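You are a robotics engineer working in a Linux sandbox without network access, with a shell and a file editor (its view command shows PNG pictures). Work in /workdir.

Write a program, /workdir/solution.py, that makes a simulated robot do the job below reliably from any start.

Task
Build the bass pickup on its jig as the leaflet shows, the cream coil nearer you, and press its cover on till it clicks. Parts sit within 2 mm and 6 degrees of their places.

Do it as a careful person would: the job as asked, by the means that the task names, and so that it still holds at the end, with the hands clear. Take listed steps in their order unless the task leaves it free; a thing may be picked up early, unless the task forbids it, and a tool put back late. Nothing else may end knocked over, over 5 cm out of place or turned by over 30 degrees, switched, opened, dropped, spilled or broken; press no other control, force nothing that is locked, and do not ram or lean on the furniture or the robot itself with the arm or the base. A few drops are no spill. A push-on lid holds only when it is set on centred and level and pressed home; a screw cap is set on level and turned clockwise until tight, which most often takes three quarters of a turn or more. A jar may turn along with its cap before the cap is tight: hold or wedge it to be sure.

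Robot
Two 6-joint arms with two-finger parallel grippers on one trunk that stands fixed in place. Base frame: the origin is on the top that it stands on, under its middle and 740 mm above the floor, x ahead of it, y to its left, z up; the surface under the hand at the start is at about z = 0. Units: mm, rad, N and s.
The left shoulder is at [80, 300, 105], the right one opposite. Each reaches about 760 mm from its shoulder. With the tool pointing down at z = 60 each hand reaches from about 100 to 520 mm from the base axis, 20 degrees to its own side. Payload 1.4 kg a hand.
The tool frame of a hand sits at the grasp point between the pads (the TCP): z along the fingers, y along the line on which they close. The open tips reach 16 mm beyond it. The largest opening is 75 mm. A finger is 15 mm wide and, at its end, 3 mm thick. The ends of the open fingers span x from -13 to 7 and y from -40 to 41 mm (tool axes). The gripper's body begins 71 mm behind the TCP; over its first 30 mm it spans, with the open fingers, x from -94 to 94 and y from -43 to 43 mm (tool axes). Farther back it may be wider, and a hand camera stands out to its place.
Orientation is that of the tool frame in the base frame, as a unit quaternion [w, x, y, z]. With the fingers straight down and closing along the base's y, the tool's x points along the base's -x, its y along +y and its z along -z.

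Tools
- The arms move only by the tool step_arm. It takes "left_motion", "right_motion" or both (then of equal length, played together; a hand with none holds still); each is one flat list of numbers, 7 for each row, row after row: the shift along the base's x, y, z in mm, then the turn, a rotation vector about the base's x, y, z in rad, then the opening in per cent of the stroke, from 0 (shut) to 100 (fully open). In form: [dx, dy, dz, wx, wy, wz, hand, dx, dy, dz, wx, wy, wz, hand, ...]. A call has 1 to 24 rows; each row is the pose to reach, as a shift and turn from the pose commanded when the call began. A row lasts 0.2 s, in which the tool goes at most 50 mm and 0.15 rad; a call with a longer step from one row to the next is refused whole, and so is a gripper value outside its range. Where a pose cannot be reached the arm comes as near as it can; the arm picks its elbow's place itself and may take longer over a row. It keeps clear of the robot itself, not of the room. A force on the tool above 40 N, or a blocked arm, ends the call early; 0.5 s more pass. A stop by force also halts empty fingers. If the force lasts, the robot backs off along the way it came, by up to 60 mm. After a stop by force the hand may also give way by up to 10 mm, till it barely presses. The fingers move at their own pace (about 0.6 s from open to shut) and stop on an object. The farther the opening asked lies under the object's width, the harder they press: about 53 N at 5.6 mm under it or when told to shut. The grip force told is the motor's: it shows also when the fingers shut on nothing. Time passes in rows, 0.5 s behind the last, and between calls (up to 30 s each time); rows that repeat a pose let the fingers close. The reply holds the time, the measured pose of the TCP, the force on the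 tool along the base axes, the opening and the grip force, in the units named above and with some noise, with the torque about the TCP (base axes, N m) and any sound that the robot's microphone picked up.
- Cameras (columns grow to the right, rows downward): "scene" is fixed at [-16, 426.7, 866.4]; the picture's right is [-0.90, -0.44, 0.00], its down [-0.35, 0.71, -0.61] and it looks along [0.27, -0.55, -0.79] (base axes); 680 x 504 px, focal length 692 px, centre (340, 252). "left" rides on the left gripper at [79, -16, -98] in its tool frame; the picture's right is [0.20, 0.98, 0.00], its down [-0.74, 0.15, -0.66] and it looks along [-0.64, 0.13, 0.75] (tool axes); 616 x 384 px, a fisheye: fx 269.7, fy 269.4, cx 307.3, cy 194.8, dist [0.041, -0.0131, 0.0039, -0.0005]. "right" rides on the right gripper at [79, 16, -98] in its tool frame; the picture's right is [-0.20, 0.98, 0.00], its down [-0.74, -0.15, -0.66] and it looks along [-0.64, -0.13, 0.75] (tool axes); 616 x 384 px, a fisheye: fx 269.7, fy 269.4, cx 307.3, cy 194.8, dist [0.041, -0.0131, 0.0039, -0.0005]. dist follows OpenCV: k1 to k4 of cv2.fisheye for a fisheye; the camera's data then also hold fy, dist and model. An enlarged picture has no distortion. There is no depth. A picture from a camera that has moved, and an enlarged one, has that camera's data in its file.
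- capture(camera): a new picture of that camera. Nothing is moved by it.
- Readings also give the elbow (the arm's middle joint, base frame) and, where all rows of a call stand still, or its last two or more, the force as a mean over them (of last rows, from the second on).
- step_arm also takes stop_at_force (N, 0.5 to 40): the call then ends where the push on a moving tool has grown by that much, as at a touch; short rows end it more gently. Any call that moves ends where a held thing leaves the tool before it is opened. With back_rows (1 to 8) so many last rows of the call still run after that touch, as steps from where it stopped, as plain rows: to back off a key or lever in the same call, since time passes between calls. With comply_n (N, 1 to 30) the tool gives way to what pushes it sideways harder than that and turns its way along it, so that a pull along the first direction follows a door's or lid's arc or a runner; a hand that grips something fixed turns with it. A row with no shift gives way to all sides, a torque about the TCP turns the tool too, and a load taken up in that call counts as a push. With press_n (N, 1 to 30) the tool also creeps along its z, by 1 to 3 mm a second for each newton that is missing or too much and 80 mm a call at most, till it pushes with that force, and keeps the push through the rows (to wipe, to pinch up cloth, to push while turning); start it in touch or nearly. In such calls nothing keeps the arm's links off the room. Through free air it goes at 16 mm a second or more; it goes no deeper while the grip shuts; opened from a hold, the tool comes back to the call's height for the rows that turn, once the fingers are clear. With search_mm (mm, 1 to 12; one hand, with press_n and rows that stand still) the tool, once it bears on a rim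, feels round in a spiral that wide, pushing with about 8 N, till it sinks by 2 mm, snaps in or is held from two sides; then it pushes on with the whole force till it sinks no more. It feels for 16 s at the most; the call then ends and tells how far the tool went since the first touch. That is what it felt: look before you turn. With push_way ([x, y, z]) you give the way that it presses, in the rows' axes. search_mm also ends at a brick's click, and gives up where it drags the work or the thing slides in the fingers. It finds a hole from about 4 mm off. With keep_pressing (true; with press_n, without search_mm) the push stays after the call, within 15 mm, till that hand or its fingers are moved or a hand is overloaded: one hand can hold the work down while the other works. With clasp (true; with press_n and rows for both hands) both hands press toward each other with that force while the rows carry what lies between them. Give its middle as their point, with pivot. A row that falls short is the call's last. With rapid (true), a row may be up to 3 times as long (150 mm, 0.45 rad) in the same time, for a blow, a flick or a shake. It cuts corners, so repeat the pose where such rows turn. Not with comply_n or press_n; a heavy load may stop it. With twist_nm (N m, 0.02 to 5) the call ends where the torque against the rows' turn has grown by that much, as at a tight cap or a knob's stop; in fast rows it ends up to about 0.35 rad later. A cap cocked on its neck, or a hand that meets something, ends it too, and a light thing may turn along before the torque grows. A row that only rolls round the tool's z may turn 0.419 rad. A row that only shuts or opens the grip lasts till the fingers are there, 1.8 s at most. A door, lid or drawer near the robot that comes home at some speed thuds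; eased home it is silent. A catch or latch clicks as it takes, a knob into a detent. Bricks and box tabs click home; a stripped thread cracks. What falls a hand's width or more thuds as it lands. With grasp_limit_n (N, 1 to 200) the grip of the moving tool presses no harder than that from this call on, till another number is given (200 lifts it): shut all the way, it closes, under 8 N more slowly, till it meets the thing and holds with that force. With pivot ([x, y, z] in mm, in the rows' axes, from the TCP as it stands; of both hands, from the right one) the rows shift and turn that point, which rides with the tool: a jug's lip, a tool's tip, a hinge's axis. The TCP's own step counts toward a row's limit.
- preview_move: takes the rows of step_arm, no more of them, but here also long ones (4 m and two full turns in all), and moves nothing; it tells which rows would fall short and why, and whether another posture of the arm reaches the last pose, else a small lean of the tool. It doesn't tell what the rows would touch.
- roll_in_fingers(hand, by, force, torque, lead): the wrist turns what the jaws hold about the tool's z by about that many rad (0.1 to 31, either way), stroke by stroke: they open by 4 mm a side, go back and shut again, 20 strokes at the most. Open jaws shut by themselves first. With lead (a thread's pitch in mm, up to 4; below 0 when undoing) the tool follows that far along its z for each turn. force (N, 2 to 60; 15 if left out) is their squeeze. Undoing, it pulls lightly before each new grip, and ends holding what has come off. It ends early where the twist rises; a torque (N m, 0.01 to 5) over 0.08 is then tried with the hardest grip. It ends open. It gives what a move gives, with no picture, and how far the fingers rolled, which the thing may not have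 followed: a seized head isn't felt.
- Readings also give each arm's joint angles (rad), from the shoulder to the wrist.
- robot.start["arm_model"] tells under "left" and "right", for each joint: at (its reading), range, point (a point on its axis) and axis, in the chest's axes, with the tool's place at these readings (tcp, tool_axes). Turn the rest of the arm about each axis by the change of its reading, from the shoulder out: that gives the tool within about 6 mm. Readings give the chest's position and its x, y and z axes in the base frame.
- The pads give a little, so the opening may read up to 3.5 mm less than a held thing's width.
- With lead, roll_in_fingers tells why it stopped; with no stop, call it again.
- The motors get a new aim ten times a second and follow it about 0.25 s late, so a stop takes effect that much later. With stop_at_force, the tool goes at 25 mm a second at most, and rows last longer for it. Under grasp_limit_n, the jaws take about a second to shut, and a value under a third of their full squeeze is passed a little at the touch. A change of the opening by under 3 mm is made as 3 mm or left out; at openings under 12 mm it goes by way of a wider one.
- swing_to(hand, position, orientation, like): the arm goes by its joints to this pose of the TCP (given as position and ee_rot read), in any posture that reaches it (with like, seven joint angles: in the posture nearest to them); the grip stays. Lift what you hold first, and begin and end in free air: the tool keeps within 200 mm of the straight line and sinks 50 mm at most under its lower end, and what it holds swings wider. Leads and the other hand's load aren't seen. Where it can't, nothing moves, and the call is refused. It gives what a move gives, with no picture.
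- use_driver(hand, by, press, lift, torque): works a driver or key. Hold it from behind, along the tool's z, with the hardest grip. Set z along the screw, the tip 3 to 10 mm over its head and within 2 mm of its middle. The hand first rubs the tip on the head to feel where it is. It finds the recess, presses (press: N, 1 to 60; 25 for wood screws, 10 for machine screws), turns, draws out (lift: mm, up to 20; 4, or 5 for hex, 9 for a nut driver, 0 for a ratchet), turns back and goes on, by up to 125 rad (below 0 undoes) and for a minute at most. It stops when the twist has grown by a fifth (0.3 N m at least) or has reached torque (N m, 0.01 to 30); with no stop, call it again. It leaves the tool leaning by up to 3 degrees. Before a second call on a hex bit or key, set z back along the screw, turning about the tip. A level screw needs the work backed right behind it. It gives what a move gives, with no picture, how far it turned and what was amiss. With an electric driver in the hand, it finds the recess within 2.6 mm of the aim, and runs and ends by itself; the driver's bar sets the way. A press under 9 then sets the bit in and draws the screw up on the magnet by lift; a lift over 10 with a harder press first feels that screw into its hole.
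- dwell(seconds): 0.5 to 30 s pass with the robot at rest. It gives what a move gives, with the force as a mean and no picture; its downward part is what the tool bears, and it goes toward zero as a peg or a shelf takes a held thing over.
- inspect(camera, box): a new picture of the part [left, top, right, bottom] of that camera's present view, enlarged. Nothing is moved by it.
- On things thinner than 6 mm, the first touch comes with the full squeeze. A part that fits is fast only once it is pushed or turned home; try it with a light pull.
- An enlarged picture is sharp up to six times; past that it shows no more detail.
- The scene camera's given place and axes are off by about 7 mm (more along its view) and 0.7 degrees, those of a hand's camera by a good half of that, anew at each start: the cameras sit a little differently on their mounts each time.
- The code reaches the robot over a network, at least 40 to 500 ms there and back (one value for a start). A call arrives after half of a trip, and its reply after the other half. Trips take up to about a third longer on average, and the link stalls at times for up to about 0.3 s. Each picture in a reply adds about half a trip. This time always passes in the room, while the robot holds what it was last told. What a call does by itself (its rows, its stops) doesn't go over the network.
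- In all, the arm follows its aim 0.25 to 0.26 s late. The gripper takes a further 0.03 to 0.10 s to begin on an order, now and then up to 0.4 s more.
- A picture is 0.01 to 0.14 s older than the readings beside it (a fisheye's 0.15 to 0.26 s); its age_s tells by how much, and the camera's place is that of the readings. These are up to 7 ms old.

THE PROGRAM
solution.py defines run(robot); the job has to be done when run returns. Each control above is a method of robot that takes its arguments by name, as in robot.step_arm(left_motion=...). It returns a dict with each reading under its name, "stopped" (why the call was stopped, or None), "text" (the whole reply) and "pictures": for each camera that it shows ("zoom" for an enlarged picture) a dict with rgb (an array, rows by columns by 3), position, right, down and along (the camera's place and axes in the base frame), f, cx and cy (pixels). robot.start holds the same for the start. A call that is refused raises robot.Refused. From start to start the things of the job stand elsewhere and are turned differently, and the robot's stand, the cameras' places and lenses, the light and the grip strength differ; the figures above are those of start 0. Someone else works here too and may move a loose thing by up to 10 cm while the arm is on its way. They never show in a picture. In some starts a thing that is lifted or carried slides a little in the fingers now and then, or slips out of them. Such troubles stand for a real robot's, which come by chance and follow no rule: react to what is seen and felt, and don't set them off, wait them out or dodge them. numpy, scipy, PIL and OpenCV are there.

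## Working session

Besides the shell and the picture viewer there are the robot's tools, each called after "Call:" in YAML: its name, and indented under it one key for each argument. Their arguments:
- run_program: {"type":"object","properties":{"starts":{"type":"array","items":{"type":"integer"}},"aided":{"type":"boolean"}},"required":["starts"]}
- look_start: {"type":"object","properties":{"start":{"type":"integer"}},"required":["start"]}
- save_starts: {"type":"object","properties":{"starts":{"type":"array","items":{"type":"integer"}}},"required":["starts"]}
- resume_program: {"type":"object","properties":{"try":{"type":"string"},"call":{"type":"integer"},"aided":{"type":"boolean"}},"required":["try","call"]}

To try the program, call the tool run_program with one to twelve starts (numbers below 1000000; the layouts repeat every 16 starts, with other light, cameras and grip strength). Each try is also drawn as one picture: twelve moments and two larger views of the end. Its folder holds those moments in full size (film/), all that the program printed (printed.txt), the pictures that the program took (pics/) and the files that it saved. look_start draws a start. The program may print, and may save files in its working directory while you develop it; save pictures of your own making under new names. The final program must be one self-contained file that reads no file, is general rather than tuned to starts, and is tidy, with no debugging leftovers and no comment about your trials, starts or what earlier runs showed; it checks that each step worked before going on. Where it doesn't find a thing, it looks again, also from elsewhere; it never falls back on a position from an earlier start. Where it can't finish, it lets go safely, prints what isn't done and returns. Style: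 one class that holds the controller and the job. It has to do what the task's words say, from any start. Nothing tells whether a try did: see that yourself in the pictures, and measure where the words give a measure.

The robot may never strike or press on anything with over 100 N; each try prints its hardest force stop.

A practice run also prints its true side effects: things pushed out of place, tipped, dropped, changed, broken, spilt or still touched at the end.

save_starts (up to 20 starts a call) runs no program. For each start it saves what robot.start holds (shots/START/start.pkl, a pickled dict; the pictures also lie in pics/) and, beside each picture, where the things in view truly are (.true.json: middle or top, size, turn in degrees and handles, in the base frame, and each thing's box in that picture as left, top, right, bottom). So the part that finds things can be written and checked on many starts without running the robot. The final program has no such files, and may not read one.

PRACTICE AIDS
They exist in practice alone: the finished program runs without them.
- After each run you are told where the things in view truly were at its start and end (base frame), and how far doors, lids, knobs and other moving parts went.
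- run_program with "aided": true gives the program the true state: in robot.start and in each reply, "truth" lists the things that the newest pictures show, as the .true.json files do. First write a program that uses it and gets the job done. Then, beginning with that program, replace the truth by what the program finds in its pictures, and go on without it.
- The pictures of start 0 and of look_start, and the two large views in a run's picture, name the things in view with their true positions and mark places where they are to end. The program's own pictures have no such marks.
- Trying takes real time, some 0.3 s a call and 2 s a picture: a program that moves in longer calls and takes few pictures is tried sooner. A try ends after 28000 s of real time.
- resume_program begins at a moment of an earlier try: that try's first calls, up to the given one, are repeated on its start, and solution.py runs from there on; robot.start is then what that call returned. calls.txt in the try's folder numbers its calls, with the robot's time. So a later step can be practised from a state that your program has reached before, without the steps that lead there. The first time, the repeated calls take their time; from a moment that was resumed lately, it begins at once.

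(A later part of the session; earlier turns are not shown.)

```bash
cd /workdir; cat dev/src/d_arm.py dev/src/e_see.py
```

```text
# ---------------------------------------------------------------------------- the robot

DOWN = np.diag([-1.0, 1, -1, 1])
TIP = shift(z=16)
JOINTS = [0, 1, 3, 4, 5, 6]
WIDE, CLOSE, FINGERS = [130, 0, 486, 300], [170, 45, 446, 300], [180, 80, 436, 330]
TILTS = (0, 10, 18, 25, 32, 39, 45, -10, -20, -28)
CRUISE = 56
GIVE = 0.055
ON_ITS_SIDE = 4.55

# A fading shake of the joints that frees them from their friction and play.
SHAKE = np.outer([1, -0.8, 0.6, -0.45, 0.3, -0.2, 0.1, 0], [6, -6, 6, -10, 10, 12]) / 1000

# Radius and bearing from the shoulder, yaw and outward tilt of the tool, and its height.
SURVEY = ((290, -20, -75, 10, 170), (410, 0, 0, 10, 135), (425, 22, -45, 12, 125), (440, 42, -75, 10, 135),
          (370, 40, -75, 10, 170), (370, 62, -75, 0, 120), (400, 60, 75, 10, 150), (210, 30, 0, 0, 150),
          (170, 50, 45, 0, 135), (170, 85, -75, 10, 150), (150, 120, -75, 10, 150), (210, -10, 0, 0, 150))

# Round a place: the hand's distance from it and its height, and its yaw, pitch and roll.
ROUND = ((25, 80, -45, 0, 0), (25, 65, 0, 0, 0), (10, 65, 45, -15, 0),
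         (15, 65, 90, 0, 0), (15, 65, 130, 0, -10), (-45, 62, 20, 0, 0))


def lying_grasp(tilt, along=16):
    """A grasp of a lying pole with the fingers' end on the ground, `tilt` degrees off the pole's axis."""
    return inv(shift(5.6 * np.cos(np.radians(tilt)) - 4.4, 0, along) @ turn(0, tilt) @ DOWN)


def end_grasp(tilt, beside):
    """A grasp of a lying pole by its ends, with the fingers `beside` its axis."""
    ground = shift(-4.4, 0, 12) @ turn(0, 90) @ turn(90)
    return inv(ground @ shift(beside, 0, 5.6 * np.sin(np.radians(tilt))) @ turn(0, -tilt) @ DOWN)


class PickupBuilder:
    """Moves the right arm, keeps a map of the bench and builds the pickup."""

    class Setback(Exception):
        """A step went wrong in a way that may allow another attempt."""

    class Blocked(Setback):
        """The fingers did not get at a part."""

    def __init__(self, robot):
        self.robot = robot
        self.troubles = (self.Setback, robot.Refused, ValueError)
        self.reading = robot.start
        model = robot.start["arm_model"]["right"]
        chest = np.array(robot.start["chest position"])
        self.zero, self.limits = np.array(model["at"])[JOINTS], np.array(model["range"])[JOINTS]
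        self.pivots = np.array(model["point"])[JOINTS] + chest
        self.axes = np.array([axis / norm(axis) for axis in np.array(model["axis"])[JOINTS]])
        self.rest = frame(squared(model["tool_axes"]), model["tcp"] + chest) @ TIP
        self.shoulder = shift(*self.pivots[0, :2])
        self.errors = np.zeros(6)
        self.opening = 75.0
        self.held = None
        self.jig = None
        self.views = []
        self.wood = None
        self.first = None
        self.lost = []
        self.tried = []
        self.clicked = False
        self.borders = []
        self.body = [new_thing("trunk", np.eye(4)), new_thing("shoulder", self.shoulder)]
        self.things = [new_thing("bench", shift(z=-50))] + self.body
        self.take_in(robot.start)
        self.mount = inv(self.hand) @ make_view(robot.start["pictures"]["right"]).camera

    # ------------------------------------------------------------------ kinematics

    def chain(self, q):
        """The hand's pose, and the points and directions of the joints' axes."""
        M, pivots, axes = np.eye(4), [], []
        for pivot, axis, angle in zip(self.pivots, self.axes, q - self.zero):
            pivots.append(apply(M, pivot))
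            axes.append(M[:3, :3] @ axis)
            R = expm(axis * angle)
            M = M @ frame(R, pivot - R @ pivot)
        return M @ self.rest, np.array(pivots), np.array(axes)

    def pose_at(self, q):
        return self.chain(q)[0]

    def solve(self, pose, q=None):
        """The joints that bring the hand to a pose, or nearest to it."""
        if q is None:
            out = pose[:2, 3] - self.shoulder[:2, 3]
            bearing = np.arctan2(out[1], out[0])
            yaw = (np.arctan2(-pose[0, 1], pose[1, 1]) - bearing + np.pi) % (2 * np.pi) - np.pi
            q = self.zero + np.r_[bearing * self.axes[0, 2], 0, 0, 0, 0, yaw * self.axes[5, 2]]
        for _ in range(25):
            M, pivots, axes = self.chain(q)
            miss = np.r_[pose[:3, 3] - M[:3, 3], 200 * logm(pose[:3, :3] @ M[:3, :3].T)]
            if np.abs(miss).max() < 0.002:
                break
            J = np.vstack([np.cross(axes, M[:3, 3] - pivots).T, 200 * axes.T])
            step = np.linalg.solve(J.T @ J + np.eye(6), J.T @ miss)
            q = q + step * min(1, 0.4 / np.abs(step).max())
        return q

    def within_reach(self, pose, margin=0.05):
        q = self.solve(pose)
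        M, pivots, _ = self.chain(q)
        slack = norm(np.diff(pivots[1:4], axis=0), axis=1).sum() - norm(pivots[3] - pivots[1])
        room = np.ptp(self.limits, axis=1) / 2 - np.abs(q - self.errors - self.limits.mean(1))
        return norm(offset(M, pose)) < 0.01 and slack > 160 * margin and room.min() > margin and room[5] > 0.12

    def raised(self, hand, height):
        """A pose this much above another, drawn back toward the shoulder where the arm is too short."""
        inward = self.shoulder[:2, 3] - hand[:2, 3]
        poses = (shift(*slope * height * inward / norm(inward)) @ lifted(hand, height) for slope in (0, 0.3, 0.6, 1))
        return next((pose for pose in poses if self.within_reach(pose, 0.02)), None)

    # ---------------------------------------------------------------------- motion

    def take_in(self, reply):
        """Works out from a reply where the joints and the hand are."""
        self.reading = reply
        w, *xyz = reply["right_ee_rot"]
        read = frame(Rotation.from_quat([*xyz, w]).as_matrix(), reply["right_position"]) @ TIP
        self.q = self.solve(read, np.array(reply["right_joint angles"])[JOINTS])
        self.hand = self.pose_at(self.q + self.errors)
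        self.gap = reply["right_opening"]
        if self.held:
            self.held.pose = self.hand @ self.held.grasp

    def rows(self, start, poses):
        """Poses of the hand as the rows of a call that begins at `start`; their turn may go on past a half turn."""
        start, *poses = [pose @ inv(TIP) for pose in [start] + poses]
        rows, spin = [], np.zeros(3)
        for pose in poses:
            least = logm(pose[:3, :3] @ start[:3, :3].T)
            spin = min((least, least * (1 - 2 * np.pi / max(norm(least), 1))), key=lambda other: norm(other - spin))
            rows += [*pose[:3, 3] - start[:3, 3], *spin, self.opening / 0.75]
        return np.array(rows).tolist()

    def play(self, poses, **options):
        """Runs through poses as the arm reads them; tells whether nothing stopped it."""
        poses = [self.pose_at(self.q)] + poses
        for k in range(0, len(poses) - 1, 24):
            self.take_in(self.robot.step_arm(right_motion=self.rows(poses[k], poses[k + 1:k + 25]), **options))
            self.clicked |= any(sound in self.reading["text"] for sound in ("snap", "click"))
            self.odd(options)  #D
            self.check_grip()
            if self.reading["stopped"] or "out of reach" in self.reading["text"]:
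                return False
        return True

    def check_grip(self):
        part = self.held
        if part and (self.gap < span(part, part.grasp) - 4.2 or "left the tool" in self.reading["text"]):
            self.held = None
            self.lose(part)
            for other in self.parts(part.kind):
                other.rating = 0
            raise self.Setback(f"the {part.kind} slipped out of the fingers")

    def off_stops(self, q):
        """These readings with the wrist eased off its stops, from which the arm refuses to move on."""
        eased = np.r_[q[:3], np.clip(q, *(self.limits + [0.012, -0.012]).T)[3:]]
        if np.any(eased != q):
            M, pivots, axes = self.chain(eased)
            J = np.cross(axes[:3], M[:3, 3] - pivots[:3]).T
            eased[:3] += np.linalg.solve(J.T @ J + 100 * np.eye(3), J.T @ (self.pose_at(q)[:3, 3] - M[:3, 3]))
        return eased

    def as_read(self, pose):
        return self.off_stops(self.solve(pose) - self.errors)

    def glide(self, pose, pace=25, shake=False, **options):
        """Moves the hand along a straight line, `pace` mm to a row."""
        q = self.as_read(pose)
        start = self.pose_at(self.off_stops(self.q))
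        way = offset(start, self.pose_at(q))
        count = int(max(norm(way[:3]) / pace, norm(way[3:]) / 0.1)) + 1
        poses = [nudge(start, way * k / count) for k in range(1, count + 1)]
        if shake:
            poses += [self.pose_at(self.off_stops(q + row)) for row in SHAKE]
        return self.play(poses + poses[-1:], **options)

    def bear_down(self, force, moves=(np.eye(4),) * 8):
        """Pushes down while the hand runs through these moves in its own frame."""
        start = self.hand
        self.play([self.pose_at(self.as_read(start @ move)) for move in moves], press_n=force, push_way=[0, 0, -1])

    def touch_down(self, force=3):
        """Lets the hand sink till it bears on something; gives the level at which it just touches."""
        for _ in range(5):
            before = self.hand[2, 3]
            self.bear_down(force)
            if abs(self.hand[2, 3] - before) < 0.3:
                break
        self.note("  touch", _, self.hand[2, 3], self.reading["right_wrist_force"])  #D
        return self.hand[2, 3] + GIVE * self.reading["right_wrist_force"][2]

    def swing(self, *stations):
        """Moves through joint readings, all joints together."""
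        poses = []
        for a, b in zip((self.q,) + stations, stations):
            fine = [self.pose_at(q) for q in np.linspace(a, b, 13)]
            ways = [offset(A, B) for A, B in zip(fine, fine[1:])]
            count = int(12 * max(max(norm(way[:3]) / 38, norm(way[3:]) / 0.13) for way in ways)) + 1
            poses += [self.pose_at(self.off_stops(q)) for q in np.linspace(a, b, count + 1)[1:]]
        return self.play(poses + poses[-1:])

    def rise(self):
        """Lifts the hand, and what it holds, above everything on the bench."""
        missing = CRUISE - apply(self.hand, self.cloud())[:, 2].min()
        if missing > 4:
            heights = [h for h in np.linspace(missing, 0, 6)[:-1] if self.within_reach(lifted(self.hand, h), 0.015)]
            height = max(heights, default=missing / 5)
            self.glide(lifted(self.hand, height), 14)
            rest = self.raised(self.hand, missing - height) if missing - height > 4 else None
            if rest is not None:
                self.glide(rest, 14)

    def sweep(self, stations):
        """Joint readings along a way from the present ones, and the hand's points at each."""
        path = np.vstack([np.linspace(a, b, 8)[1:] for a, b in zip((self.q,) + stations, stations)])
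        cloud = self.cloud()[::3]
        return path, np.array([apply(self.pose_at(q + self.errors), cloud) for q in path])

    def tucked(self, q):
        """These readings with the hand drawn in to the shoulder, where it passes the trunk at any bearing."""
        return np.r_[q[0], self.solve(self.shoulder @ shift(135, 0, 90) @ DOWN)[1:5], q[5]]

    def ways(self, pose):
        """Ways for the joints to a pose: those that keep clearest of things, and one past the shoulder."""
        goal, groups, ways = self.as_read(pose), np.array([0, 1, 1, 1, 1, 2]), []
        higher = [self.raised(end, 70) for end in (self.hand, pose)]
        ends = [(self.q, goal, 0)]
        if all(end is not None for end in higher):
            ends.append((*map(self.as_read, higher), 8))
        for (a, b, detour), first in product(ends, list(product((False, True), repeat=3))[:-1]):
            stations = (self.q, a, np.where(np.array(first)[groups], b, a), b, goal)
            stations = tuple(q for before, q in zip(stations, stations[1:]) if norm(q - before) > 0) or (goal,)
            points = self.sweep(stations)[1]
            lack = np.maximum(15 - np.minimum(self.clearance(points, self.held), self.headroom(points)).min(1), 0)
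            ways.append((lack.max() + lack.mean() + detour + 4 * any(first), stations))
        ways = [stations for _, stations in sorted(ways, key=lambda way: way[0])]
        return ways[:2] + [(self.tucked(self.q), self.tucked(goal), goal)]

    def near_body(self, path):
        points = np.array([apply(self.pose_at(q + self.errors), hand_cloud(75)) for q in path])
        return min(distances(thing, points).min() for thing in self.body) < 35

    def permits(self, stations):
        """Whether the robot would go this way; it is asked where the hand comes near its body."""
        path = self.sweep(stations)[0]
        if not self.near_body(path):
            return True
        rows = self.rows(self.pose_at(self.q), [self.pose_at(q) for q in path[::-1][::len(path) // 24 + 1][::-1]])
        verdict = self.robot.preview_move(right_motion=rows)["text"]
        self.note("preview", verdict[:170])  #D
        return "short" not in verdict

    def route(self, pose, onward=()):
        """A way to a pose that the robot permits, and from there on through further readings; or None."""
        return next((way for way in self.ways(pose) if self.permits(way + onward)), None)

    def travel(self, pose):
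        """Goes to a pose in free air."""
        self.rise()
        for _ in range(2):
            way = self.route(pose)
            if way is None:
                self.swing(self.tucked(self.q))
            elif self.swing(*way) or norm(self.hand[:3, 3] - pose[:3, 3]) < 20:
                return
        raise self.Setback("the hand did not get where it was sent")

    def set_opening(self, width, **options):
        self.opening = float(np.clip(width, 0, 75))
        self.play([self.pose_at(self.off_stops(self.q))] * 2, **options)

    def park_left_arm(self):
        way = np.r_[np.subtract([280, 430, 150], self.reading["left_position"]), 0, 0, 0.5]
        rows = [np.r_[way * k / 6, 100] for k in range(1, 7)]
        self.take_in(self.robot.step_arm(left_motion=np.concatenate(rows).tolist()))

    # --------------------------------------------------------------------- the map

    def cloud(self):
        """Points of the hand and of what it holds."""
        points = hand_cloud(self.gap)
        if self.held:
            x, y, z = KINDS[self.held.kind].blocks[0][3:6]
            points = np.vstack([np.repeat(apply(self.held.grasp, corners(x, y, 0, 2 * z)), 3, axis=0), points])
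        return points

    def clearance(self, points, but=None):
        """How far each point lies from the nearest thing other than `but`."""
        return np.min([distances(thing, points) for thing in self.things if thing is not but], axis=0)

    def inland(self, points, ahead=0, beside=0):
        """How far points lie inside the bench's borders, with some room added beyond each."""
        rooms = [distance - points @ normal + (ahead if normal[0] > 0.7 else beside)
                 for normal, distance in self.borders]
        return np.min(rooms + [np.full(points.shape[:-1], 1000)], axis=0)

    def headroom(self, points):
        """How far points lie from what may stand beyond the borders: a leaning leaflet ahead, bottles at the side."""
        z = points[..., 2]
        return self.inland(points, 0.6 * z, 33 + 3 * np.maximum(z - 95, 0))

    def parts(self, kind, built=False):
        return [thing for thing in self.things if plain(thing.kind) == plain(kind) and thing.built == built]

    def forget(self, part):
        self.things = [thing for thing in self.things if thing is not part]

    def lose(self, part):
        """Strikes a part off the map and remembers where it was thought to be."""
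        self.forget(part)
        self.lost.append(new_thing(part.kind, part.pose))

    def was_lost(self, kind):
        return any(plain(part.kind) == kind for part in self.lost)

    # ---------------------------------------------------------------------- seeing

    def look(self, box=WIDE):
        view = make_view(self.robot.inspect(camera="right", box=box)["pictures"]["zoom"])
        view.q, view.gap = self.q, self.gap
        self.set_camera(view)
        self.seen(view)  #D
        return view

    def set_camera(self, view):
        """Gives a view its camera's pose, and masks the hand out of it."""
        hand = self.pose_at(view.q + self.errors)
        view.camera, view.mask = hand @ self.mount, np.zeros_like(view.mask)
        view.mask = masked(view, [apply(hand, body) for body in hand_bodies(view.gap)])

    def open_edges(self, view, part):
        """The edges of a part that no other thing hides in a view."""
        eye = view.camera[:3, 3]
        edges = pole_edges(apply(inv(part.pose), eye)) if part.kind == "pole" else KINDS[part.kind].edges
        for thing in self.things:
            if thing is not part and norm(thing.pose[:2, 3] - part.pose[:2, 3]) < 220 and thing.kind != "bench":
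                edges = edges[~hidden_by(thing, eye, apply(part.pose, edges[:, :3]))]
        return edges

    def fit(self, view, part, sigma, reach=4, moved=np.eye(4)):
        fit = fit_edges(view, part.pose @ moved, self.open_edges(view, part), sigma, reach=reach)
        self.fitted(view, part, fit)  #D
        return fit

    def locate(self, part, views, sigma, reach, least=0.5):
        """Refines a part's pose from the views that show `least` of it; tells how well each agrees."""
        fits = []
        for view in views:
            if in_sight(view.mask, pixels(view, apply(part.pose, KINDS[part.kind].edges[:, :3]))).mean() > least:
                fits.append(self.fit(view, part, sigma, reach))
        information, pull = np.diag(0.1 / sigma ** 2), np.zeros(6)
        for fit in fits:
            trust = (fit.share / max(other.share + 1e-6 for other in fits)) ** 4
            W = trust * weight_of(4 * fit.information, spread(0.3, 0.3, 0.2, 0.2))
            information, pull = information + W.T @ W, pull + W.T @ W @ offset(part.pose, fit.pose)
        part.pose = nudge(part.pose, np.linalg.solve(information, pull))
        return [fit.share for fit in fits if fit.count > 20]

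    def survey(self, aside=0):
        """Takes pictures of the whole bench, from places that lie `aside` degrees off the usual ones."""
        self.rise()
        self.set_opening(0)
        self.views = []
        for radius, bearing, yaw, tilt, z in SURVEY:
            place = self.shoulder @ turn(bearing - aside) @ shift(radius - aside, 0, z)
            self.travel(place @ turn(0, -tilt) @ turn(yaw) @ DOWN)
            self.views.append(self.look())

    def find_jig(self):
        edges, options = KINDS["jig"].edges, []
        for view in self.views:
            for score, pose in match_outline(view, edges, JIG, 1, (0.95, 1.02)):
                fit = fit_edges(view, pose, edges, spread(10, 10, 4, 5), reach=9)
                if fit.share > 0.8 and fit.count > 90:
                    options.append((score * fit.share * fit.count, fit.pose))
        if not options:
            raise self.Setback("the jig was not found")
        pose = max(options, key=lambda option: option[0])[1]
        self.jig = new_thing("jig", shift(*pose[:2, 3]) @ turn(heading(pose) % 180 - 180))

    def views_round(self, pose, facing=0):
        """Takes close pictures of a place from all round; `facing` turns them all."""
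        views = []
        for out, z, yaw, pitch, roll in ROUND:
            hand = shift(*pose[:2, 3], z) @ turn(facing + yaw) @ shift(out) @ turn(0, pitch, roll) @ DOWN
            if self.within_reach(hand) and self.awkwardness(hand, 0, None) < 3 and self.route(hand):
                self.travel(hand)
                views.append(self.look())
        return views

    def see_fingers(self):
        """Where the camera sees the fingers: their pose in its frame and a weight, for each opening."""
        mount, sights = self.mount, []
        for width in (75, 15, 0):
            self.set_opening(width)
            view = self.look(FINGERS)
            view.camera, view.mask = mount, np.zeros_like(view.mask)
            edges = finger_edges(self.gap if width else -2.22)
            pose = np.eye(4)
            if not sights:
                pose = slide_onto(view, pose, edges, view.mask, 60, np.arange(0.88, 1.13, 0.02))
            fit = fit_edges(view, pose, edges, spread(4, 4, 0.4, 0.4), reach=3 if sights else 6)
            self.note("fingers", fit.share)  #D
            mount = inv(fit.pose) @ mount
            sights.append((inv(mount), weight_of(4 * fit.information, spread(0.03, 0.03, 0.05, 0.05))))
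        return sights

    def calibrate(self):
        """Finds the joints' errors, the camera's place on the hand and the jig's pose together."""
        views, edges = self.views + self.views_round(self.jig.pose), KINDS["jig"].edges
        jig, mount = self.jig.pose, self.mount
        fingers = self.see_fingers()

        def model(x):
            return np.r_[0, x[:5]], nudge(mount, x[5:11]), nudge(jig, [*x[11:13], 0, 0, 0, x[13]])

        def misfit(x):
            errors, camera, pose = model(x)
            return np.concatenate([W @ offset(self.pose_at(q + errors) @ camera @ seen, pose) for q, seen, W in sights]
                                  + [W @ offset(camera @ seen, np.eye(4)) for seen, W in fingers]
                                  + [x[:5] / np.radians([0.4, 1, 1.3, 1.3, 3]), x[5:8] / 5, x[8:11] / 0.006])

        x = np.zeros(14)
        for rough in (True, False):
            sights = []
            for view in views:
                pose = self.jig.pose
                if len(visible_edges(view, pose, edges, view.mask)[0]) > 100:
                    pose = slide_onto(view, pose, edges, view.mask, 44, (0.95, 1, 1.05)) if rough else pose
                    fit = fit_edges(view, pose, edges, spread(10, 10, 4, 5), reach=9 if rough else 3)
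                    if fit.share > 0.8:
                        sights.append((view.q, inv(view.camera) @ fit.pose,
                                       weight_of(fit.information, spread(0.6, 0.4, 0.15, 0.15))))
            if len(sights) < 4:
                raise self.Setback("the jig showed in too few pictures to calibrate the arm")
            x = least_squares(misfit, x, x_scale="jac", loss="soft_l1").x
            self.errors, self.mount, self.jig.pose = model(x)
            for view in views:
                self.set_camera(view)
        self.note("cal", len(sights), np.degrees(x[:5]), x[5:8], self.jig.pose[:2, 3], np.std(misfit(x)))  #D
        self.wood = np.nanmedian([colour_at(view, apply(self.jig.pose, KINDS["jig"].face)) for view in views], axis=0)
        self.jig.built = True
        self.things.append(self.jig)
        self.take_in(self.reading)

    def sight_build(self, view):
        """The move that takes the jig and the parts built on it to where a view shows them."""
        hand = shift(*(view.camera @ inv(self.mount))[:3, 3])
        group = [thing for thing in self.things if thing.built and thing.kind != "pole"]
        edges = np.vstack([carried(inv(hand) @ thing.pose, self.open_edges(view, thing)) for thing in group])
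        fit = fit_around(view, hand, edges, spread(2, 0.8, 0.3, 0.4), 6)
        self.fitted(view, None, fit, edges)  #D
        if fit.share < 0.45:
            raise self.Setback("the jig does not show where it was")
        return fit.pose @ inv(hand)

    def sight_held(self, view):
        """Measures anew how the held part lies in the fingers, allowing that it has slid or tipped."""
        part, kind = self.held, KINDS[self.held.kind]
        steady = np.r_[0.4, 0.15, 0.2, np.radians([0.6, 0.3, 0.3])]
        options = [(0, self.fit(view, part, steady, 3))]
        if options[0][1].share < 0.92:
            options += [(0.025 * abs(x), self.fit(view, part, steady * [3, 1, 1, 1, 1, 1], 3, shift(x)))
                        for x in (-3.2, -1.6, 1.6, 3.2)]
        chance = np.clip(7 / (options[0][1].count + 1), 0.06, 0.2)
        if max(fit.share for _, fit in options) < 1 - 0.85 * chance:
            slides = product(np.arange(-4, min(kind.top - kind.grip, 13), 2), (0, -6, 6))
            moves = [shift(z=kind.grip - z) @ turn(0, pitch) @ shift(z=-kind.grip) for z, pitch in slides]
            options += [(chance, self.fit(view, part, steady * [3, 1, 6, 1, 6, 1], 4, move)) for move in moves]
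        fit = max(options, key=lambda option: option[1].share - option[0])[1]
        self.note("held", fit.share, offset(part.pose, fit.pose) * [1, 1, 1, 57, 57, 57], [max([f.share for h, f in o], default=0) for o in (options[:1], [o for o in options[1:] if o[0] != chance], [o for o in options if o[0] == chance])])  #D
        if fit.share < 0.4:
            raise self.Setback(f"the {part.kind} does not show in the fingers")
        part.pose, part.grasp = fit.pose, inv(self.hand) @ fit.pose
```

```bash
cd /workdir; cat dev/src/f_find.py dev/src/g_job.py
```

```text
    # --------------------------------------------------------------------- finding

    def balanced(self, rgb):
        """Colours without the camera's cast, which the jig's maple tells."""
        return rgb * np.float32([1, 0.77, 0.53] / self.wood)

    def has_tint(self, kind, rgb):
        red, green, blue = np.moveaxis(rgb / self.wood + 1e-3, -1, 0)
        tint = np.stack([(red + green + blue) / 3, green / red, blue / green, red * blue / green ** 2], -1)
        return ((tint > KINDS[kind].tint[0]) & (tint < KINDS[kind].tint[1])).all(-1)

    def air_under(self, kind, pose):
        return self.clearance(apply(pose, KINDS[kind].face * [1, 1, 0]))

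    def resting(self, kind, pose, eye):
        """The level pose on the same line of sight at which a part lies on what is beneath it."""
        height = KINDS[kind].top
        ray = apply(pose, (0, 0, height)) - eye
        poses = [shift(*eye + ray * (z + height - eye[2]) / ray[2]) @ turn(heading(pose)) @ shift(z=-height)
                 for z in range(45, -1, -1)]
        return next((pose for pose in poses if np.median(self.air_under(kind, pose)) < 0.5), poses[-1])

    def search(self, kind, views, scales):
        """The places where the views show a loose part of this kind, the likeliest first."""
        model, hits, found = KINDS[kind], [], []
        thorough = len(scales) > 3
        tilts, sigma = [(0, 0)], spread(4, 6, 2, 3)
        if thorough and plain(kind) in BARS:
            tilts, sigma = [(0, 0), (10, 0), (-10, 0), (22, 0), (-22, 0)], sigma * [1, 1, 1, 0.5, 3, 1]
        elif thorough or kind == "plate":
            tilts = [(0, 0), (10, 0), (-10, 0), (0, 12), (0, -12)] + [(0, 25), (0, -25)] * thorough
            sigma = sigma * [1, 1, 1, 3, 3, 1]

        def likely(rgb):
            tinted = np.float32(self.has_tint(kind, cv2.GaussianBlur(rgb, (0, 0), 0.8)))
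            return np.minimum(cv2.GaussianBlur(tinted, (0, 0), model.width / 4) / 0.4, 1)

        for view in views:
            peaks = [(score, pose) for score, pose in match_outline(view, model.edges, model.level, 20, scales, likely)
                     if score > 0.2 and self.has_tint(kind, colour_at(view, apply(pose, model.face)))
                     and self.inland(pose[:3, 3]) > -model.width / 2 and norm((pose - self.shoulder)[:2, 3]) < 620]
            for score, pose in peaks[:2 + 2 * model.count]:
                fits = [max((fit_edges(view, pose @ turn(0, *tilt), model.edges, sigma) for tilt in tilts),
                            key=lambda fit: fit.share)]
                if thorough:
                    flat = self.resting(kind, pose, view.camera[:3, 3])
                    fits.append(fit_edges(view, flat, model.edges, spread(4, 1.5, 1, 3)))
                hits += [(np.sqrt(score) * fit.share ** 3, fit.pose) for fit in fits]
        for rating, pose in sorted(hits, key=lambda hit: -hit[0])[:40 if thorough else 12]:
            part = new_thing(kind, pose)
            if rating > 0.1 and not any(same_place(pose, other.pose) for other in found):
                shares = self.locate(part, views, sigma / 2, 4)
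                part.rating = rating * np.mean(shares + [0.6])
                part.dbg = (rating, shares, len(found))  #D
                if -3 < centre(part)[2] < 60 and self.clearance(centre(part) + [0, 0, 4]) > -1:
                    found.append(part)
        return distinct(part for part in found if not any(same_part(part, old) for old in self.parts(kind, built=True)))

    def grid(self, step):
        """Points of the bench's top within the arm's reach."""
        xs, ys = np.arange(-200, 520, step), np.arange(-190, 500, step)
        return apply(self.shoulder, np.stack(np.meshgrid(xs, ys, [0]), -1)[:, :, 0])

    def find_mat(self):
        grid = self.grid(2) + [0, 0, 8]
        green = overhead(self.views, grid, lambda rgb: np.float32(rgb[..., 1] > rgb[..., ::2].max(2) + 1))[0]
        x, y = np.meshgrid(np.arange(-210, 211, 2), np.arange(-210, 211, 2))
        options = []
        for yaw in range(0, 360, 2):
            along, across = apply(turn(-yaw), np.stack([x, y, 0 * x], -1)).transpose(2, 0, 1)[:2]
            inside = np.maximum(np.abs(along) - 190, np.abs(across) - 62)
            rack = (np.abs(along - 128) < 62) & (np.abs(across - 15) < 39)
            score = cv2.filter2D(green, -1, np.float32((inside < 12) * np.where((inside < 0) & ~rack, 1, -1)),
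                                 borderType=cv2.BORDER_CONSTANT)
            options.append((score.max(), yaw, grid.reshape(-1, 3)[score.argmax(), :2]))
        score, yaw, place = max(options, key=lambda option: option[0])
        self.note("mat", score, yaw, place)  #D
        if score > 3000:
            mat = new_thing("mat", shift(*place) @ turn(yaw))
            self.locate(mat, self.views, spread(3, 0.5, 0.1, 1), 6, 0.3)
            mat.pose = shift(*mat.pose[:2, 3]) @ turn(heading(mat.pose))
            self.things.append(mat)

    def find_poles(self, views, grid):
        """Grey discs and stripes on the bench or the mat, as poles with their ratings."""
        level = np.median([np.median(self.balanced(view.rgb).mean(2)[view.mask == 0]) for view in views])

        def steel(rgb):
            rgb = self.balanced(rgb)
            return np.sqrt(np.clip((1.5 * rgb.min(2) - 0.5 * rgb.max(2)) / level, 0, 2.2))

        floor = np.zeros(grid.shape[:2])
        for mat, z in product(self.parts("mat"), (8, 15)):
            floor[distances(mat, grid + [0, 0, z - 3]) < -2 * (z > 8)] = z
        yaws = range(0, 180, 15)
        standing, lying = (overhead(views, grid + (floor + z)[..., None] * [0, 0, 1], steel) for z in (24, 7))
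        ratings = np.array([stands_out(standing[0], 0, 0) * standing[1]]
                           + [stands_out(lying[0], np.radians(yaw), 7.5) * lying[1] for yaw in yaws])
        best, poles = ratings.max(0), []
        while best.max() > 0.1:
            row, column = np.unravel_index(best.argmax(), best.shape)
            choice, pose = ratings[:, row, column].argmax(), shift(*grid[row, column, :2], floor[row, column])
            if choice:
                pose = pose @ shift(z=4.75) @ turn(yaws[choice - 1], 90) @ shift(z=-12)
            poles.append(new_thing("pole", pose))
            poles[-1].rating = best.max()
            cv2.circle(best, (int(column), int(row)), 20 if choice else 11, 0, -1)
        return [pole for pole in poles if self.on_open_ground(centre(pole))]

    def on_open_ground(self, point):
        others = [thing for thing in self.things if thing.kind not in ("bench", "mat", "pole")]
        return all(distances(thing, point[:2].tolist() + [thing.pose[2, 3] + 1]) > 3 for thing in others)

    def find_borders(self, grid):
        """Finds the straight lines at which the bench's wood ends, ahead and on the right."""
        def saturation(rgb):
            rgb = self.balanced(rgb)
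            return 1 - rgb.min(2) / (rgb.max(2) + 1e-4)

        colour, seen = overhead(self.views, grid, saturation)
        wood = np.clip(colour / 0.25, 0, 1)
        for mat in self.parts("mat"):
            wood[distances(mat, grid + [0, 0, 1]) < 6] = 1
        wood[seen < 0.5] = np.nan
        self.borders = []
        for outward, axis, step in ((0, 1, 3), (-90, 0, -3)):
            drop = np.nan_to_num(np.roll(wood, step, axis) - np.roll(wood, -step, axis))[4:-4, 4:-4].ravel()
            normals = [turn(yaw)[:3, 0] for yaw in np.arange(outward - 12, outward + 12)]
            beyond = np.maximum((grid[4:-4, 4:-4].reshape(-1, 3) - self.jig.pose[:3, 3]) @ np.transpose(normals), 0)
            lengths = np.array([np.bincount(cells, drop, 900)[100:900] for cells in beyond.T.astype(int)])
            lengths = cv2.GaussianBlur(lengths, (7, 1), 0)
            if lengths.max() > 70:
                first = np.argmax(lengths.max(0) > 0.7 * lengths.max())
                k, distance = np.unravel_index(lengths[:, :first + 6].argmax(), (len(normals), first + 6))
                self.borders.append((normals[k], normals[k] @ self.jig.pose[:3, 3] + distance + 100))
                self.note("border", normals[k], self.borders[-1][1], lengths.max())  #D

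    def doubts(self, part):
        """Counts the reasons to take a find for a look-alike: its colour, that it was there all along, past failures."""
        face = apply(part.pose, KINDS[part.kind].face)
        now, before = (np.ma.median(np.ma.masked_invalid([colour_at(view, face) for view in views]), axis=0).filled(1)
                       for views in (self.views, self.first.views))
        scenery = norm(np.log(now / before)) < 0.28 and not any(same_part(part, old) for old in self.first.things)
        off_colour = part.kind != "pole" and not self.has_tint(part.kind, now)
        self.note("  doubts", part.kind, part.pose[:3, 3], part.rating, norm(np.log(now / before)), scenery, off_colour) if part.rating > 0.3 else 0  #D
        afloat = part.kind != "pole" and self.air_under(part.kind, part.pose).min() > 6
        return sum([scenery, off_colour, afloat] + [same_part(part, old) for old in self.lost])

    def find_loose(self, kind, thorough):
        """The loose parts of a kind, the likeliest first; one that was lost may lie on its side or on other things."""
        lost = self.was_lost(kind)
        if kind == "pole":
            found = [pole for pole in self.find_poles(self.views, self.grid(1))
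                     if self.inland(centre(pole)) > (7 if lies(pole.pose) else -7)]
        else:
            scales = (0.96, 1, 1.05, 1.1, 1.16) if thorough or lost else (0.98, 1.04) if kind == "plate" else (1,)
            found = self.search(kind, self.views, scales)
            if lost and kind + TIPPED in KINDS:
                found += self.search(kind + TIPPED, self.views, scales)
        for part in found if lost else ():
            part.rating *= 0.6 ** self.doubts(part)
        return distinct(found)

    def find_parts(self, thorough=False):
        """Makes the map of the loose things anew from the survey's views."""
        self.things = [thing for thing in self.things if thing.built or thing.kind in ("bench", "trunk", "shoulder")]
        self.find_mat()
        self.find_borders(self.grid(1))
        for kind in ("plate", "cover", "black coil", "cream coil", "magnet", "spacer", "pole"):
            wanted = KINDS[kind].count - len(self.parts(kind, built=True))
            if wanted:
                found = self.find_loose(kind, thorough)
                self.note("found", kind, *["%s%d,%d,%d:%.2f" % ("T" * (p.kind != kind), *apply(p.pose, KINDS[p.kind].blocks[0][:3]), p.rating) for p in found[:wanted + 2]])  #D
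                self.things += found[:wanted + 3 * (kind == "pole")]
        self.first = self.first or Record(views=self.views, things=[new_thing(t.kind, t.pose) for t in self.things
                                                                    if t.rating > 0.3])

    def on_jig(self, part):
        return distances(self.jig, np.r_[part.pose[:2, 3], JIG / 2]) < 0

    def choose(self, kind):
        """The loose part of this kind to take next; the bench is searched again unless one is surely known."""
        for least, thorough in ((0.35, False), (0.25, True), (0, None)):
            parts = [part for part in self.parts(kind) if part.rating > least and part.misses < 3]
            if parts:
                return min(parts, key=lambda part: (part.misses, part.rating < 0.35, not self.on_jig(part),
                                                    lies(part.pose), -part.rating))
            if thorough is not None:
                self.survey(12 * thorough)
                self.views += self.views_round(self.jig.pose)
                self.find_parts(thorough)
        raise self.Setback(f"no {kind} was found")

    def study(self, part):
        """Looks at a fallen part from all round, as it may lean in any way or lie on its side."""
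        self.rise()
        self.set_opening(0)
        bearing = np.degrees(np.arctan2(*(part.pose - self.shoulder)[1::-1, 3]))
        self.fit_fallen(part, self.views_round(part.pose, bearing - 45))

    def fit_fallen(self, part, views):
        place, kind, trials = centre(part), plain(part.kind), []
        self.forget(part)
        for name, z, pitch, roll in product((kind, kind + TIPPED), (0, -10, 10), (0, -12, 12, -24, 24), (0, -25, 25)):
            if name in KINDS:
                attitude = turn(heading(part.pose), pitch, roll) @ shift(z=-KINDS[name].top / 2)
                trials.append(new_thing(name, shift(*place) @ shift(z=z) @ attitude))
        for count, reach, size in ((90, 12, 6), (45, 6, 4), (12, 4, 2.5), (6, 3, 1.5), (3, 3, 0.7)):
            trials = trials[:count]
            for trial in trials:
                trial.rating = np.mean(self.locate(trial, views, spread(size, size, size, size), reach, 0.3) + [0.5])
            trials.sort(key=lambda trial: -trial.rating)
        self.things.append(part)
        self.note("study", len(views), *["%s%d,%d,%d/%d:%.2f" % ("T" * (p.kind != kind), *centre(p), lean(p.pose), p.rating) for p in trials])  #D
        if len(views) > 1 and trials[0].rating > 0.6:
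            part.kind, part.pose = trials[0].kind, trials[0].pose

    def track_pole(self, view, pole, rough):
        """Fits a loose pole from many starts, as its chamfers and reflections offer false edges."""
        poses, fits = [pole.pose], []
        if rough and pole.pose[2, 3] < 25:
            middle = centre(pole)
            grid = np.stack(np.meshgrid(np.arange(-45, 46), np.arange(-45, 46), [0]), -1)[:, :, 0] + middle * [1, 1, 0]
            near = [other for other in self.find_poles([view], grid) if norm(centre(other) - middle) < 14]
            poses += [min(self.alike("pole", other.pose), key=lambda pose: norm(offset(pose, pole.pose)[3:]))
                      for other in near[:1]]
        for pole.pose in poses:
            if lies(pole.pose):
                sigma = np.r_[0.3, 3, 3, np.radians([10, 0.1, 0.1])]
            else:
                sigma = spread(3, 0.3 if rough else 1.5, 0.1, 0.1)
            edges = self.open_edges(view, pole)
            for move in product(np.linspace(-3.2, 3.2, 5), np.linspace(-3.9, 3.9, 7)):
                start = shift(*view.camera[:3, :2] @ move) @ pole.pose
                fits.append((fit_edges(view, start, edges, sigma, reach=3, mean=pole.pose), 0.025 * norm(move)))
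        pole.pose = poses[0]
        return max(fits, key=lambda fit: fit[0].share - fit[1])[0]

    def track_part(self, view, part, rough, felt=False):
        """Fits a loose part, which may have been moved; one picture hardly tells a lean, so level is preferred."""
        sigma = spread(4, 3, 3, 4) if rough else spread(1.5, 0.1, 3, 1.5) if felt else spread(2, 2, 1.5, 2)
        edges = self.open_edges(view, part)
        fit = fit_around(view, part.pose, edges, sigma, 9 if rough else 4)
        if fit.share < 0.85 and rough:
            self.forget(part)
            for other in self.search(part.kind, [view], (0.96, 1, 1.05))[:2]:
                found = self.fit(view, other, sigma)
                if found.share > fit.share + 0.08:
                    fit, edges = found, self.open_edges(view, other)
            self.things.append(part)
        level = shift(*fit.pose[:3, 3]) @ turn(heading(fit.pose))
        level = fit_edges(view, level, edges, sigma * [1, 1, 1, 0.15, 0.15, 1])
        return level if lean(part.pose) < 4 and level.share > fit.share - 0.08 else fit

    def track(self, part, view, rough):
        """Corrects a loose part's pose from a new picture; tells whether it lay about where it was expected."""
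        fit = (self.track_pole if part.kind == "pole" else self.track_part)(view, part, rough)
        self.fitted(view, part, fit)  #D
        self.note("track", fit.share, lean(fit.pose), fit.pose[2, 3])  #D
        if part.kind == "pole" and not rough and (fit.share < 0.6 or fit.count < 20):
            return True
        if fit.share < (0.6 if part.kind == "pole" else 0.7):
            self.lose(part)
            raise self.Setback(f"the {part.kind} is not where it was seen")
        moved, part.pose = offset(part.pose, fit.pose), fit.pose
        return norm(moved[:3]) < 8 and norm(moved[3:]) < (0.3 if part.kind == "pole" else 0.09)

    # -------------------------------------------------------------------- planning

    def awkwardness(self, hand, gap, part):
        """A cost for a hand that is near other things."""
        cloud = hand_cloud(gap)
        points = apply(shift(z=1.5) @ hand, cloud)
        near = [thing for thing in self.things if thing is not part
                and (thing.kind in ("bench", "mat") or norm(thing.pose[:2, 3] - hand[:2, 3]) < 240)]
        room = np.array([distances(thing, points) for thing in near] + [self.headroom(points)])
        room = (room + 0.07 * cloud[:, 2]).min(1)
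        return (np.exp((1 - np.maximum(room, -2)) / 1.5) + 10 * np.maximum(-room, 0)).sum() + crowding(hand, gap)

    def grasps(self, part):
        """The ways to take a part: its pose in the hand, and a cost."""
        kind = KINDS[part.kind]
        if part.kind != "pole":
            for tilt, (along, cost) in product(TILTS, kind.holds):
                dip = 5.6 * abs(np.sin(np.radians(tilt)))
                yield inv(shift(along, 0, kind.grip + dip) @ turn(0, -tilt) @ DOWN), cost
        elif lies(part.pose):
            for tilt in (48, 55, 62, 70):
                yield lying_grasp(tilt), 0
        else:
            for tilt, roll in [*product(TILTS, [0]), *product((0, -15, -30), (-18, 18, -28, 28))]:
                yield inv(shift(z=kind.grip) @ turn(0, -tilt, roll) @ DOWN), abs(roll) / 2
            for tilt in (-20, -28, -32, -36, -43):  # with the fingers' front edge
                yield inv(shift(z=kind.grip) @ turn(0, -tilt) @ DOWN @ shift(-2.5)), 6

    def alike(self, kind, pose):
        """The poses in which a part looks the same."""
        if kind == "pole" and lies(pose):
            level = shift(*apply(pose, (0, 0, 12))) @ turn(np.degrees(np.arctan2(pose[1, 2], pose[0, 2])))
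            return [level @ turn(yaw, 90) @ turn(spin) @ shift(z=-12) for yaw in (0, 180) for spin in (0, 180)]
        return [pose @ turn(yaw) for yaw in range(0, 360, 15 if kind == "pole" else 180)]

    def best_reachable(self, options, rise):
        """The cheapest of (cost, hand pose, ...) that the arm reaches, and from above."""
        for option in sorted(options, key=lambda option: option[0]):
            hand = option[1]
            if self.within_reach(hand) and self.within_reach(shift(z=rise) @ hand, 0.02):
                return option
        return None

    def hover(self, hand):
        """The pose in free air from which the hand goes down to this one, if the arm reaches both."""
        if self.within_reach(hand, 0.035) and self.within_reach(shift(z=12) @ hand, 0.015):
            return self.raised(hand, max(CRUISE - hand[2, 3], 20))
        return None

    def plan_release(self, part, grasp, seat):
        """A cost, the hand's pose with the part seated, that pose of the part, and the height to let go at."""
        kind, options = KINDS[part.kind], []
        gap = max(kind.width + 6, 12.5)
        fingers = np.vstack([hand_cloud(gap), hand_cloud(kind.width - 1)])
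        for pose in self.alike(part.kind, seat):
            hand = pose @ inv(grasp)
            if self.within_reach(hand):
                lifts = np.arange(0, kind.drop + 0.01, kind.drop / 12)
                points = apply(hand, fingers) + lifts[:, None, None] * [0, 0, 1]
                free = self.clearance(points, part).min(1) > -0.05
                lift = lifts[free.argmax()] if free.any() else kind.drop
                cost = self.awkwardness(shift(z=lift) @ hand, gap, part) + steepness(hand) + lift / 3
                options.append((cost, hand, pose, lift))
        return self.best_reachable(options, kind.lead + 12)

    def ranked_picks(self, part, seat, grasps=None):
        """Yields the ways to take a part, and to bring it to its seat if one is given, the cheapest first."""
        picks, ready, releases = [], [], {}
        for grasp, cost in grasps or self.grasps(part):
            for pose, spare in product(self.alike(part.kind, part.pose), (16, 8, 5)):
                hand = pose @ inv(grasp)
                repeats = sum(same_place(hand, old) for old in self.tried)
                picks.append(Record(cost=cost + steepness(hand) + 4 * repeats + 16 / spare - 1,
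                                    hand=hand, gap=min(span(part, grasp) + spare, 75), grasp=grasp))
        for pick in sorted(picks, key=lambda pick: pick.cost):
            while ready and ready[0].cost <= pick.cost:
                yield ready.pop(0)
            pick.over = self.hover(pick.hand) if lean(pick.hand) > 120 else None
            if pick.over is not None:
                if id(pick.grasp) not in releases:
                    releases[id(pick.grasp)] = (0,) if seat is None else self.plan_release(part, pick.grasp, seat)
                if releases[id(pick.grasp)]:
                    pick.lift = releases[id(pick.grasp)][-1]  #D
                    pick.cost += self.awkwardness(pick.hand, pick.gap, part) + releases[id(pick.grasp)][0]
                    ready = sorted(ready + [pick], key=lambda other: other.cost)
        yield from ready

    def plan_pick(self, part, seat, grasps):
        """The best way to take a part that the robot permits; its check goes by the fingers' present opening."""
        refused = []
        for pick in self.ranked_picks(part, seat, grasps):
            if pick.cost > 250 or len(refused) > 40:
                break
            if any(same_place(pick.hand, old.hand, 2) and pick.gap >= old.gap for old in refused):
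                continue
            last = self.as_read(shift(z=-2) @ pick.hand)
            if self.near_body([last]):
                self.set_opening(pick.gap)
            if self.route(pick.over, (last,)):
                self.note("plan", pick.cost, 180 - lean(pick.hand), heading(pick.hand @ DOWN), pick.gap, pick.lift, len(refused), crowding(pick.hand, pick.gap))  #D
                part.pose = pick.hand @ pick.grasp
                return pick
            refused.append(pick)
        raise self.Blocked(f"no grasp of the {part.kind} is within reach")

    def free_spot(self, part, attitude, grasps):
        """A pose in this attitude on the open bench, at which these grasps of a part are easy."""
        places = self.grid(25).reshape(-1, 3)
        places = places[(places[:, 0] > 90) & (self.inland(places) > 45)]
        others = [thing for thing in self.things if thing is not part and thing.kind != "bench"]
        room = np.min([distances(thing, places + [0, 0, 3]) for thing in others] + [self.inland(places) - 10]
                      + [distances(thing, places) - 70 for thing in self.body], axis=0)
        costs = np.maximum(60 - room, 0) / 5 + np.abs(norm(places - self.shoulder[:3, 3], axis=1) - 250) / 40
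        options = []
        for k, yaw in product(np.argsort(costs)[:60], range(0, 360, 30)):
            pose = shift(*places[k]) @ turn(yaw) @ attitude
            hands = [(pose @ inv(grasp), min(span(part, grasp) + 16, 75)) for grasp in grasps]
            options.append((costs[k] + sum(self.awkwardness(hand, gap, part) for hand, gap in hands), pose, hands))
        for _, pose, hands in sorted(options, key=lambda option: option[0]):
            if all(self.hover(hand) is not None and not self.near_body([self.as_read(hand)]) for hand, _ in hands):
                self.note("spot", _)  #D
                return pose
        raise self.Setback(f"there is no free place to set the {part.kind} down")
```

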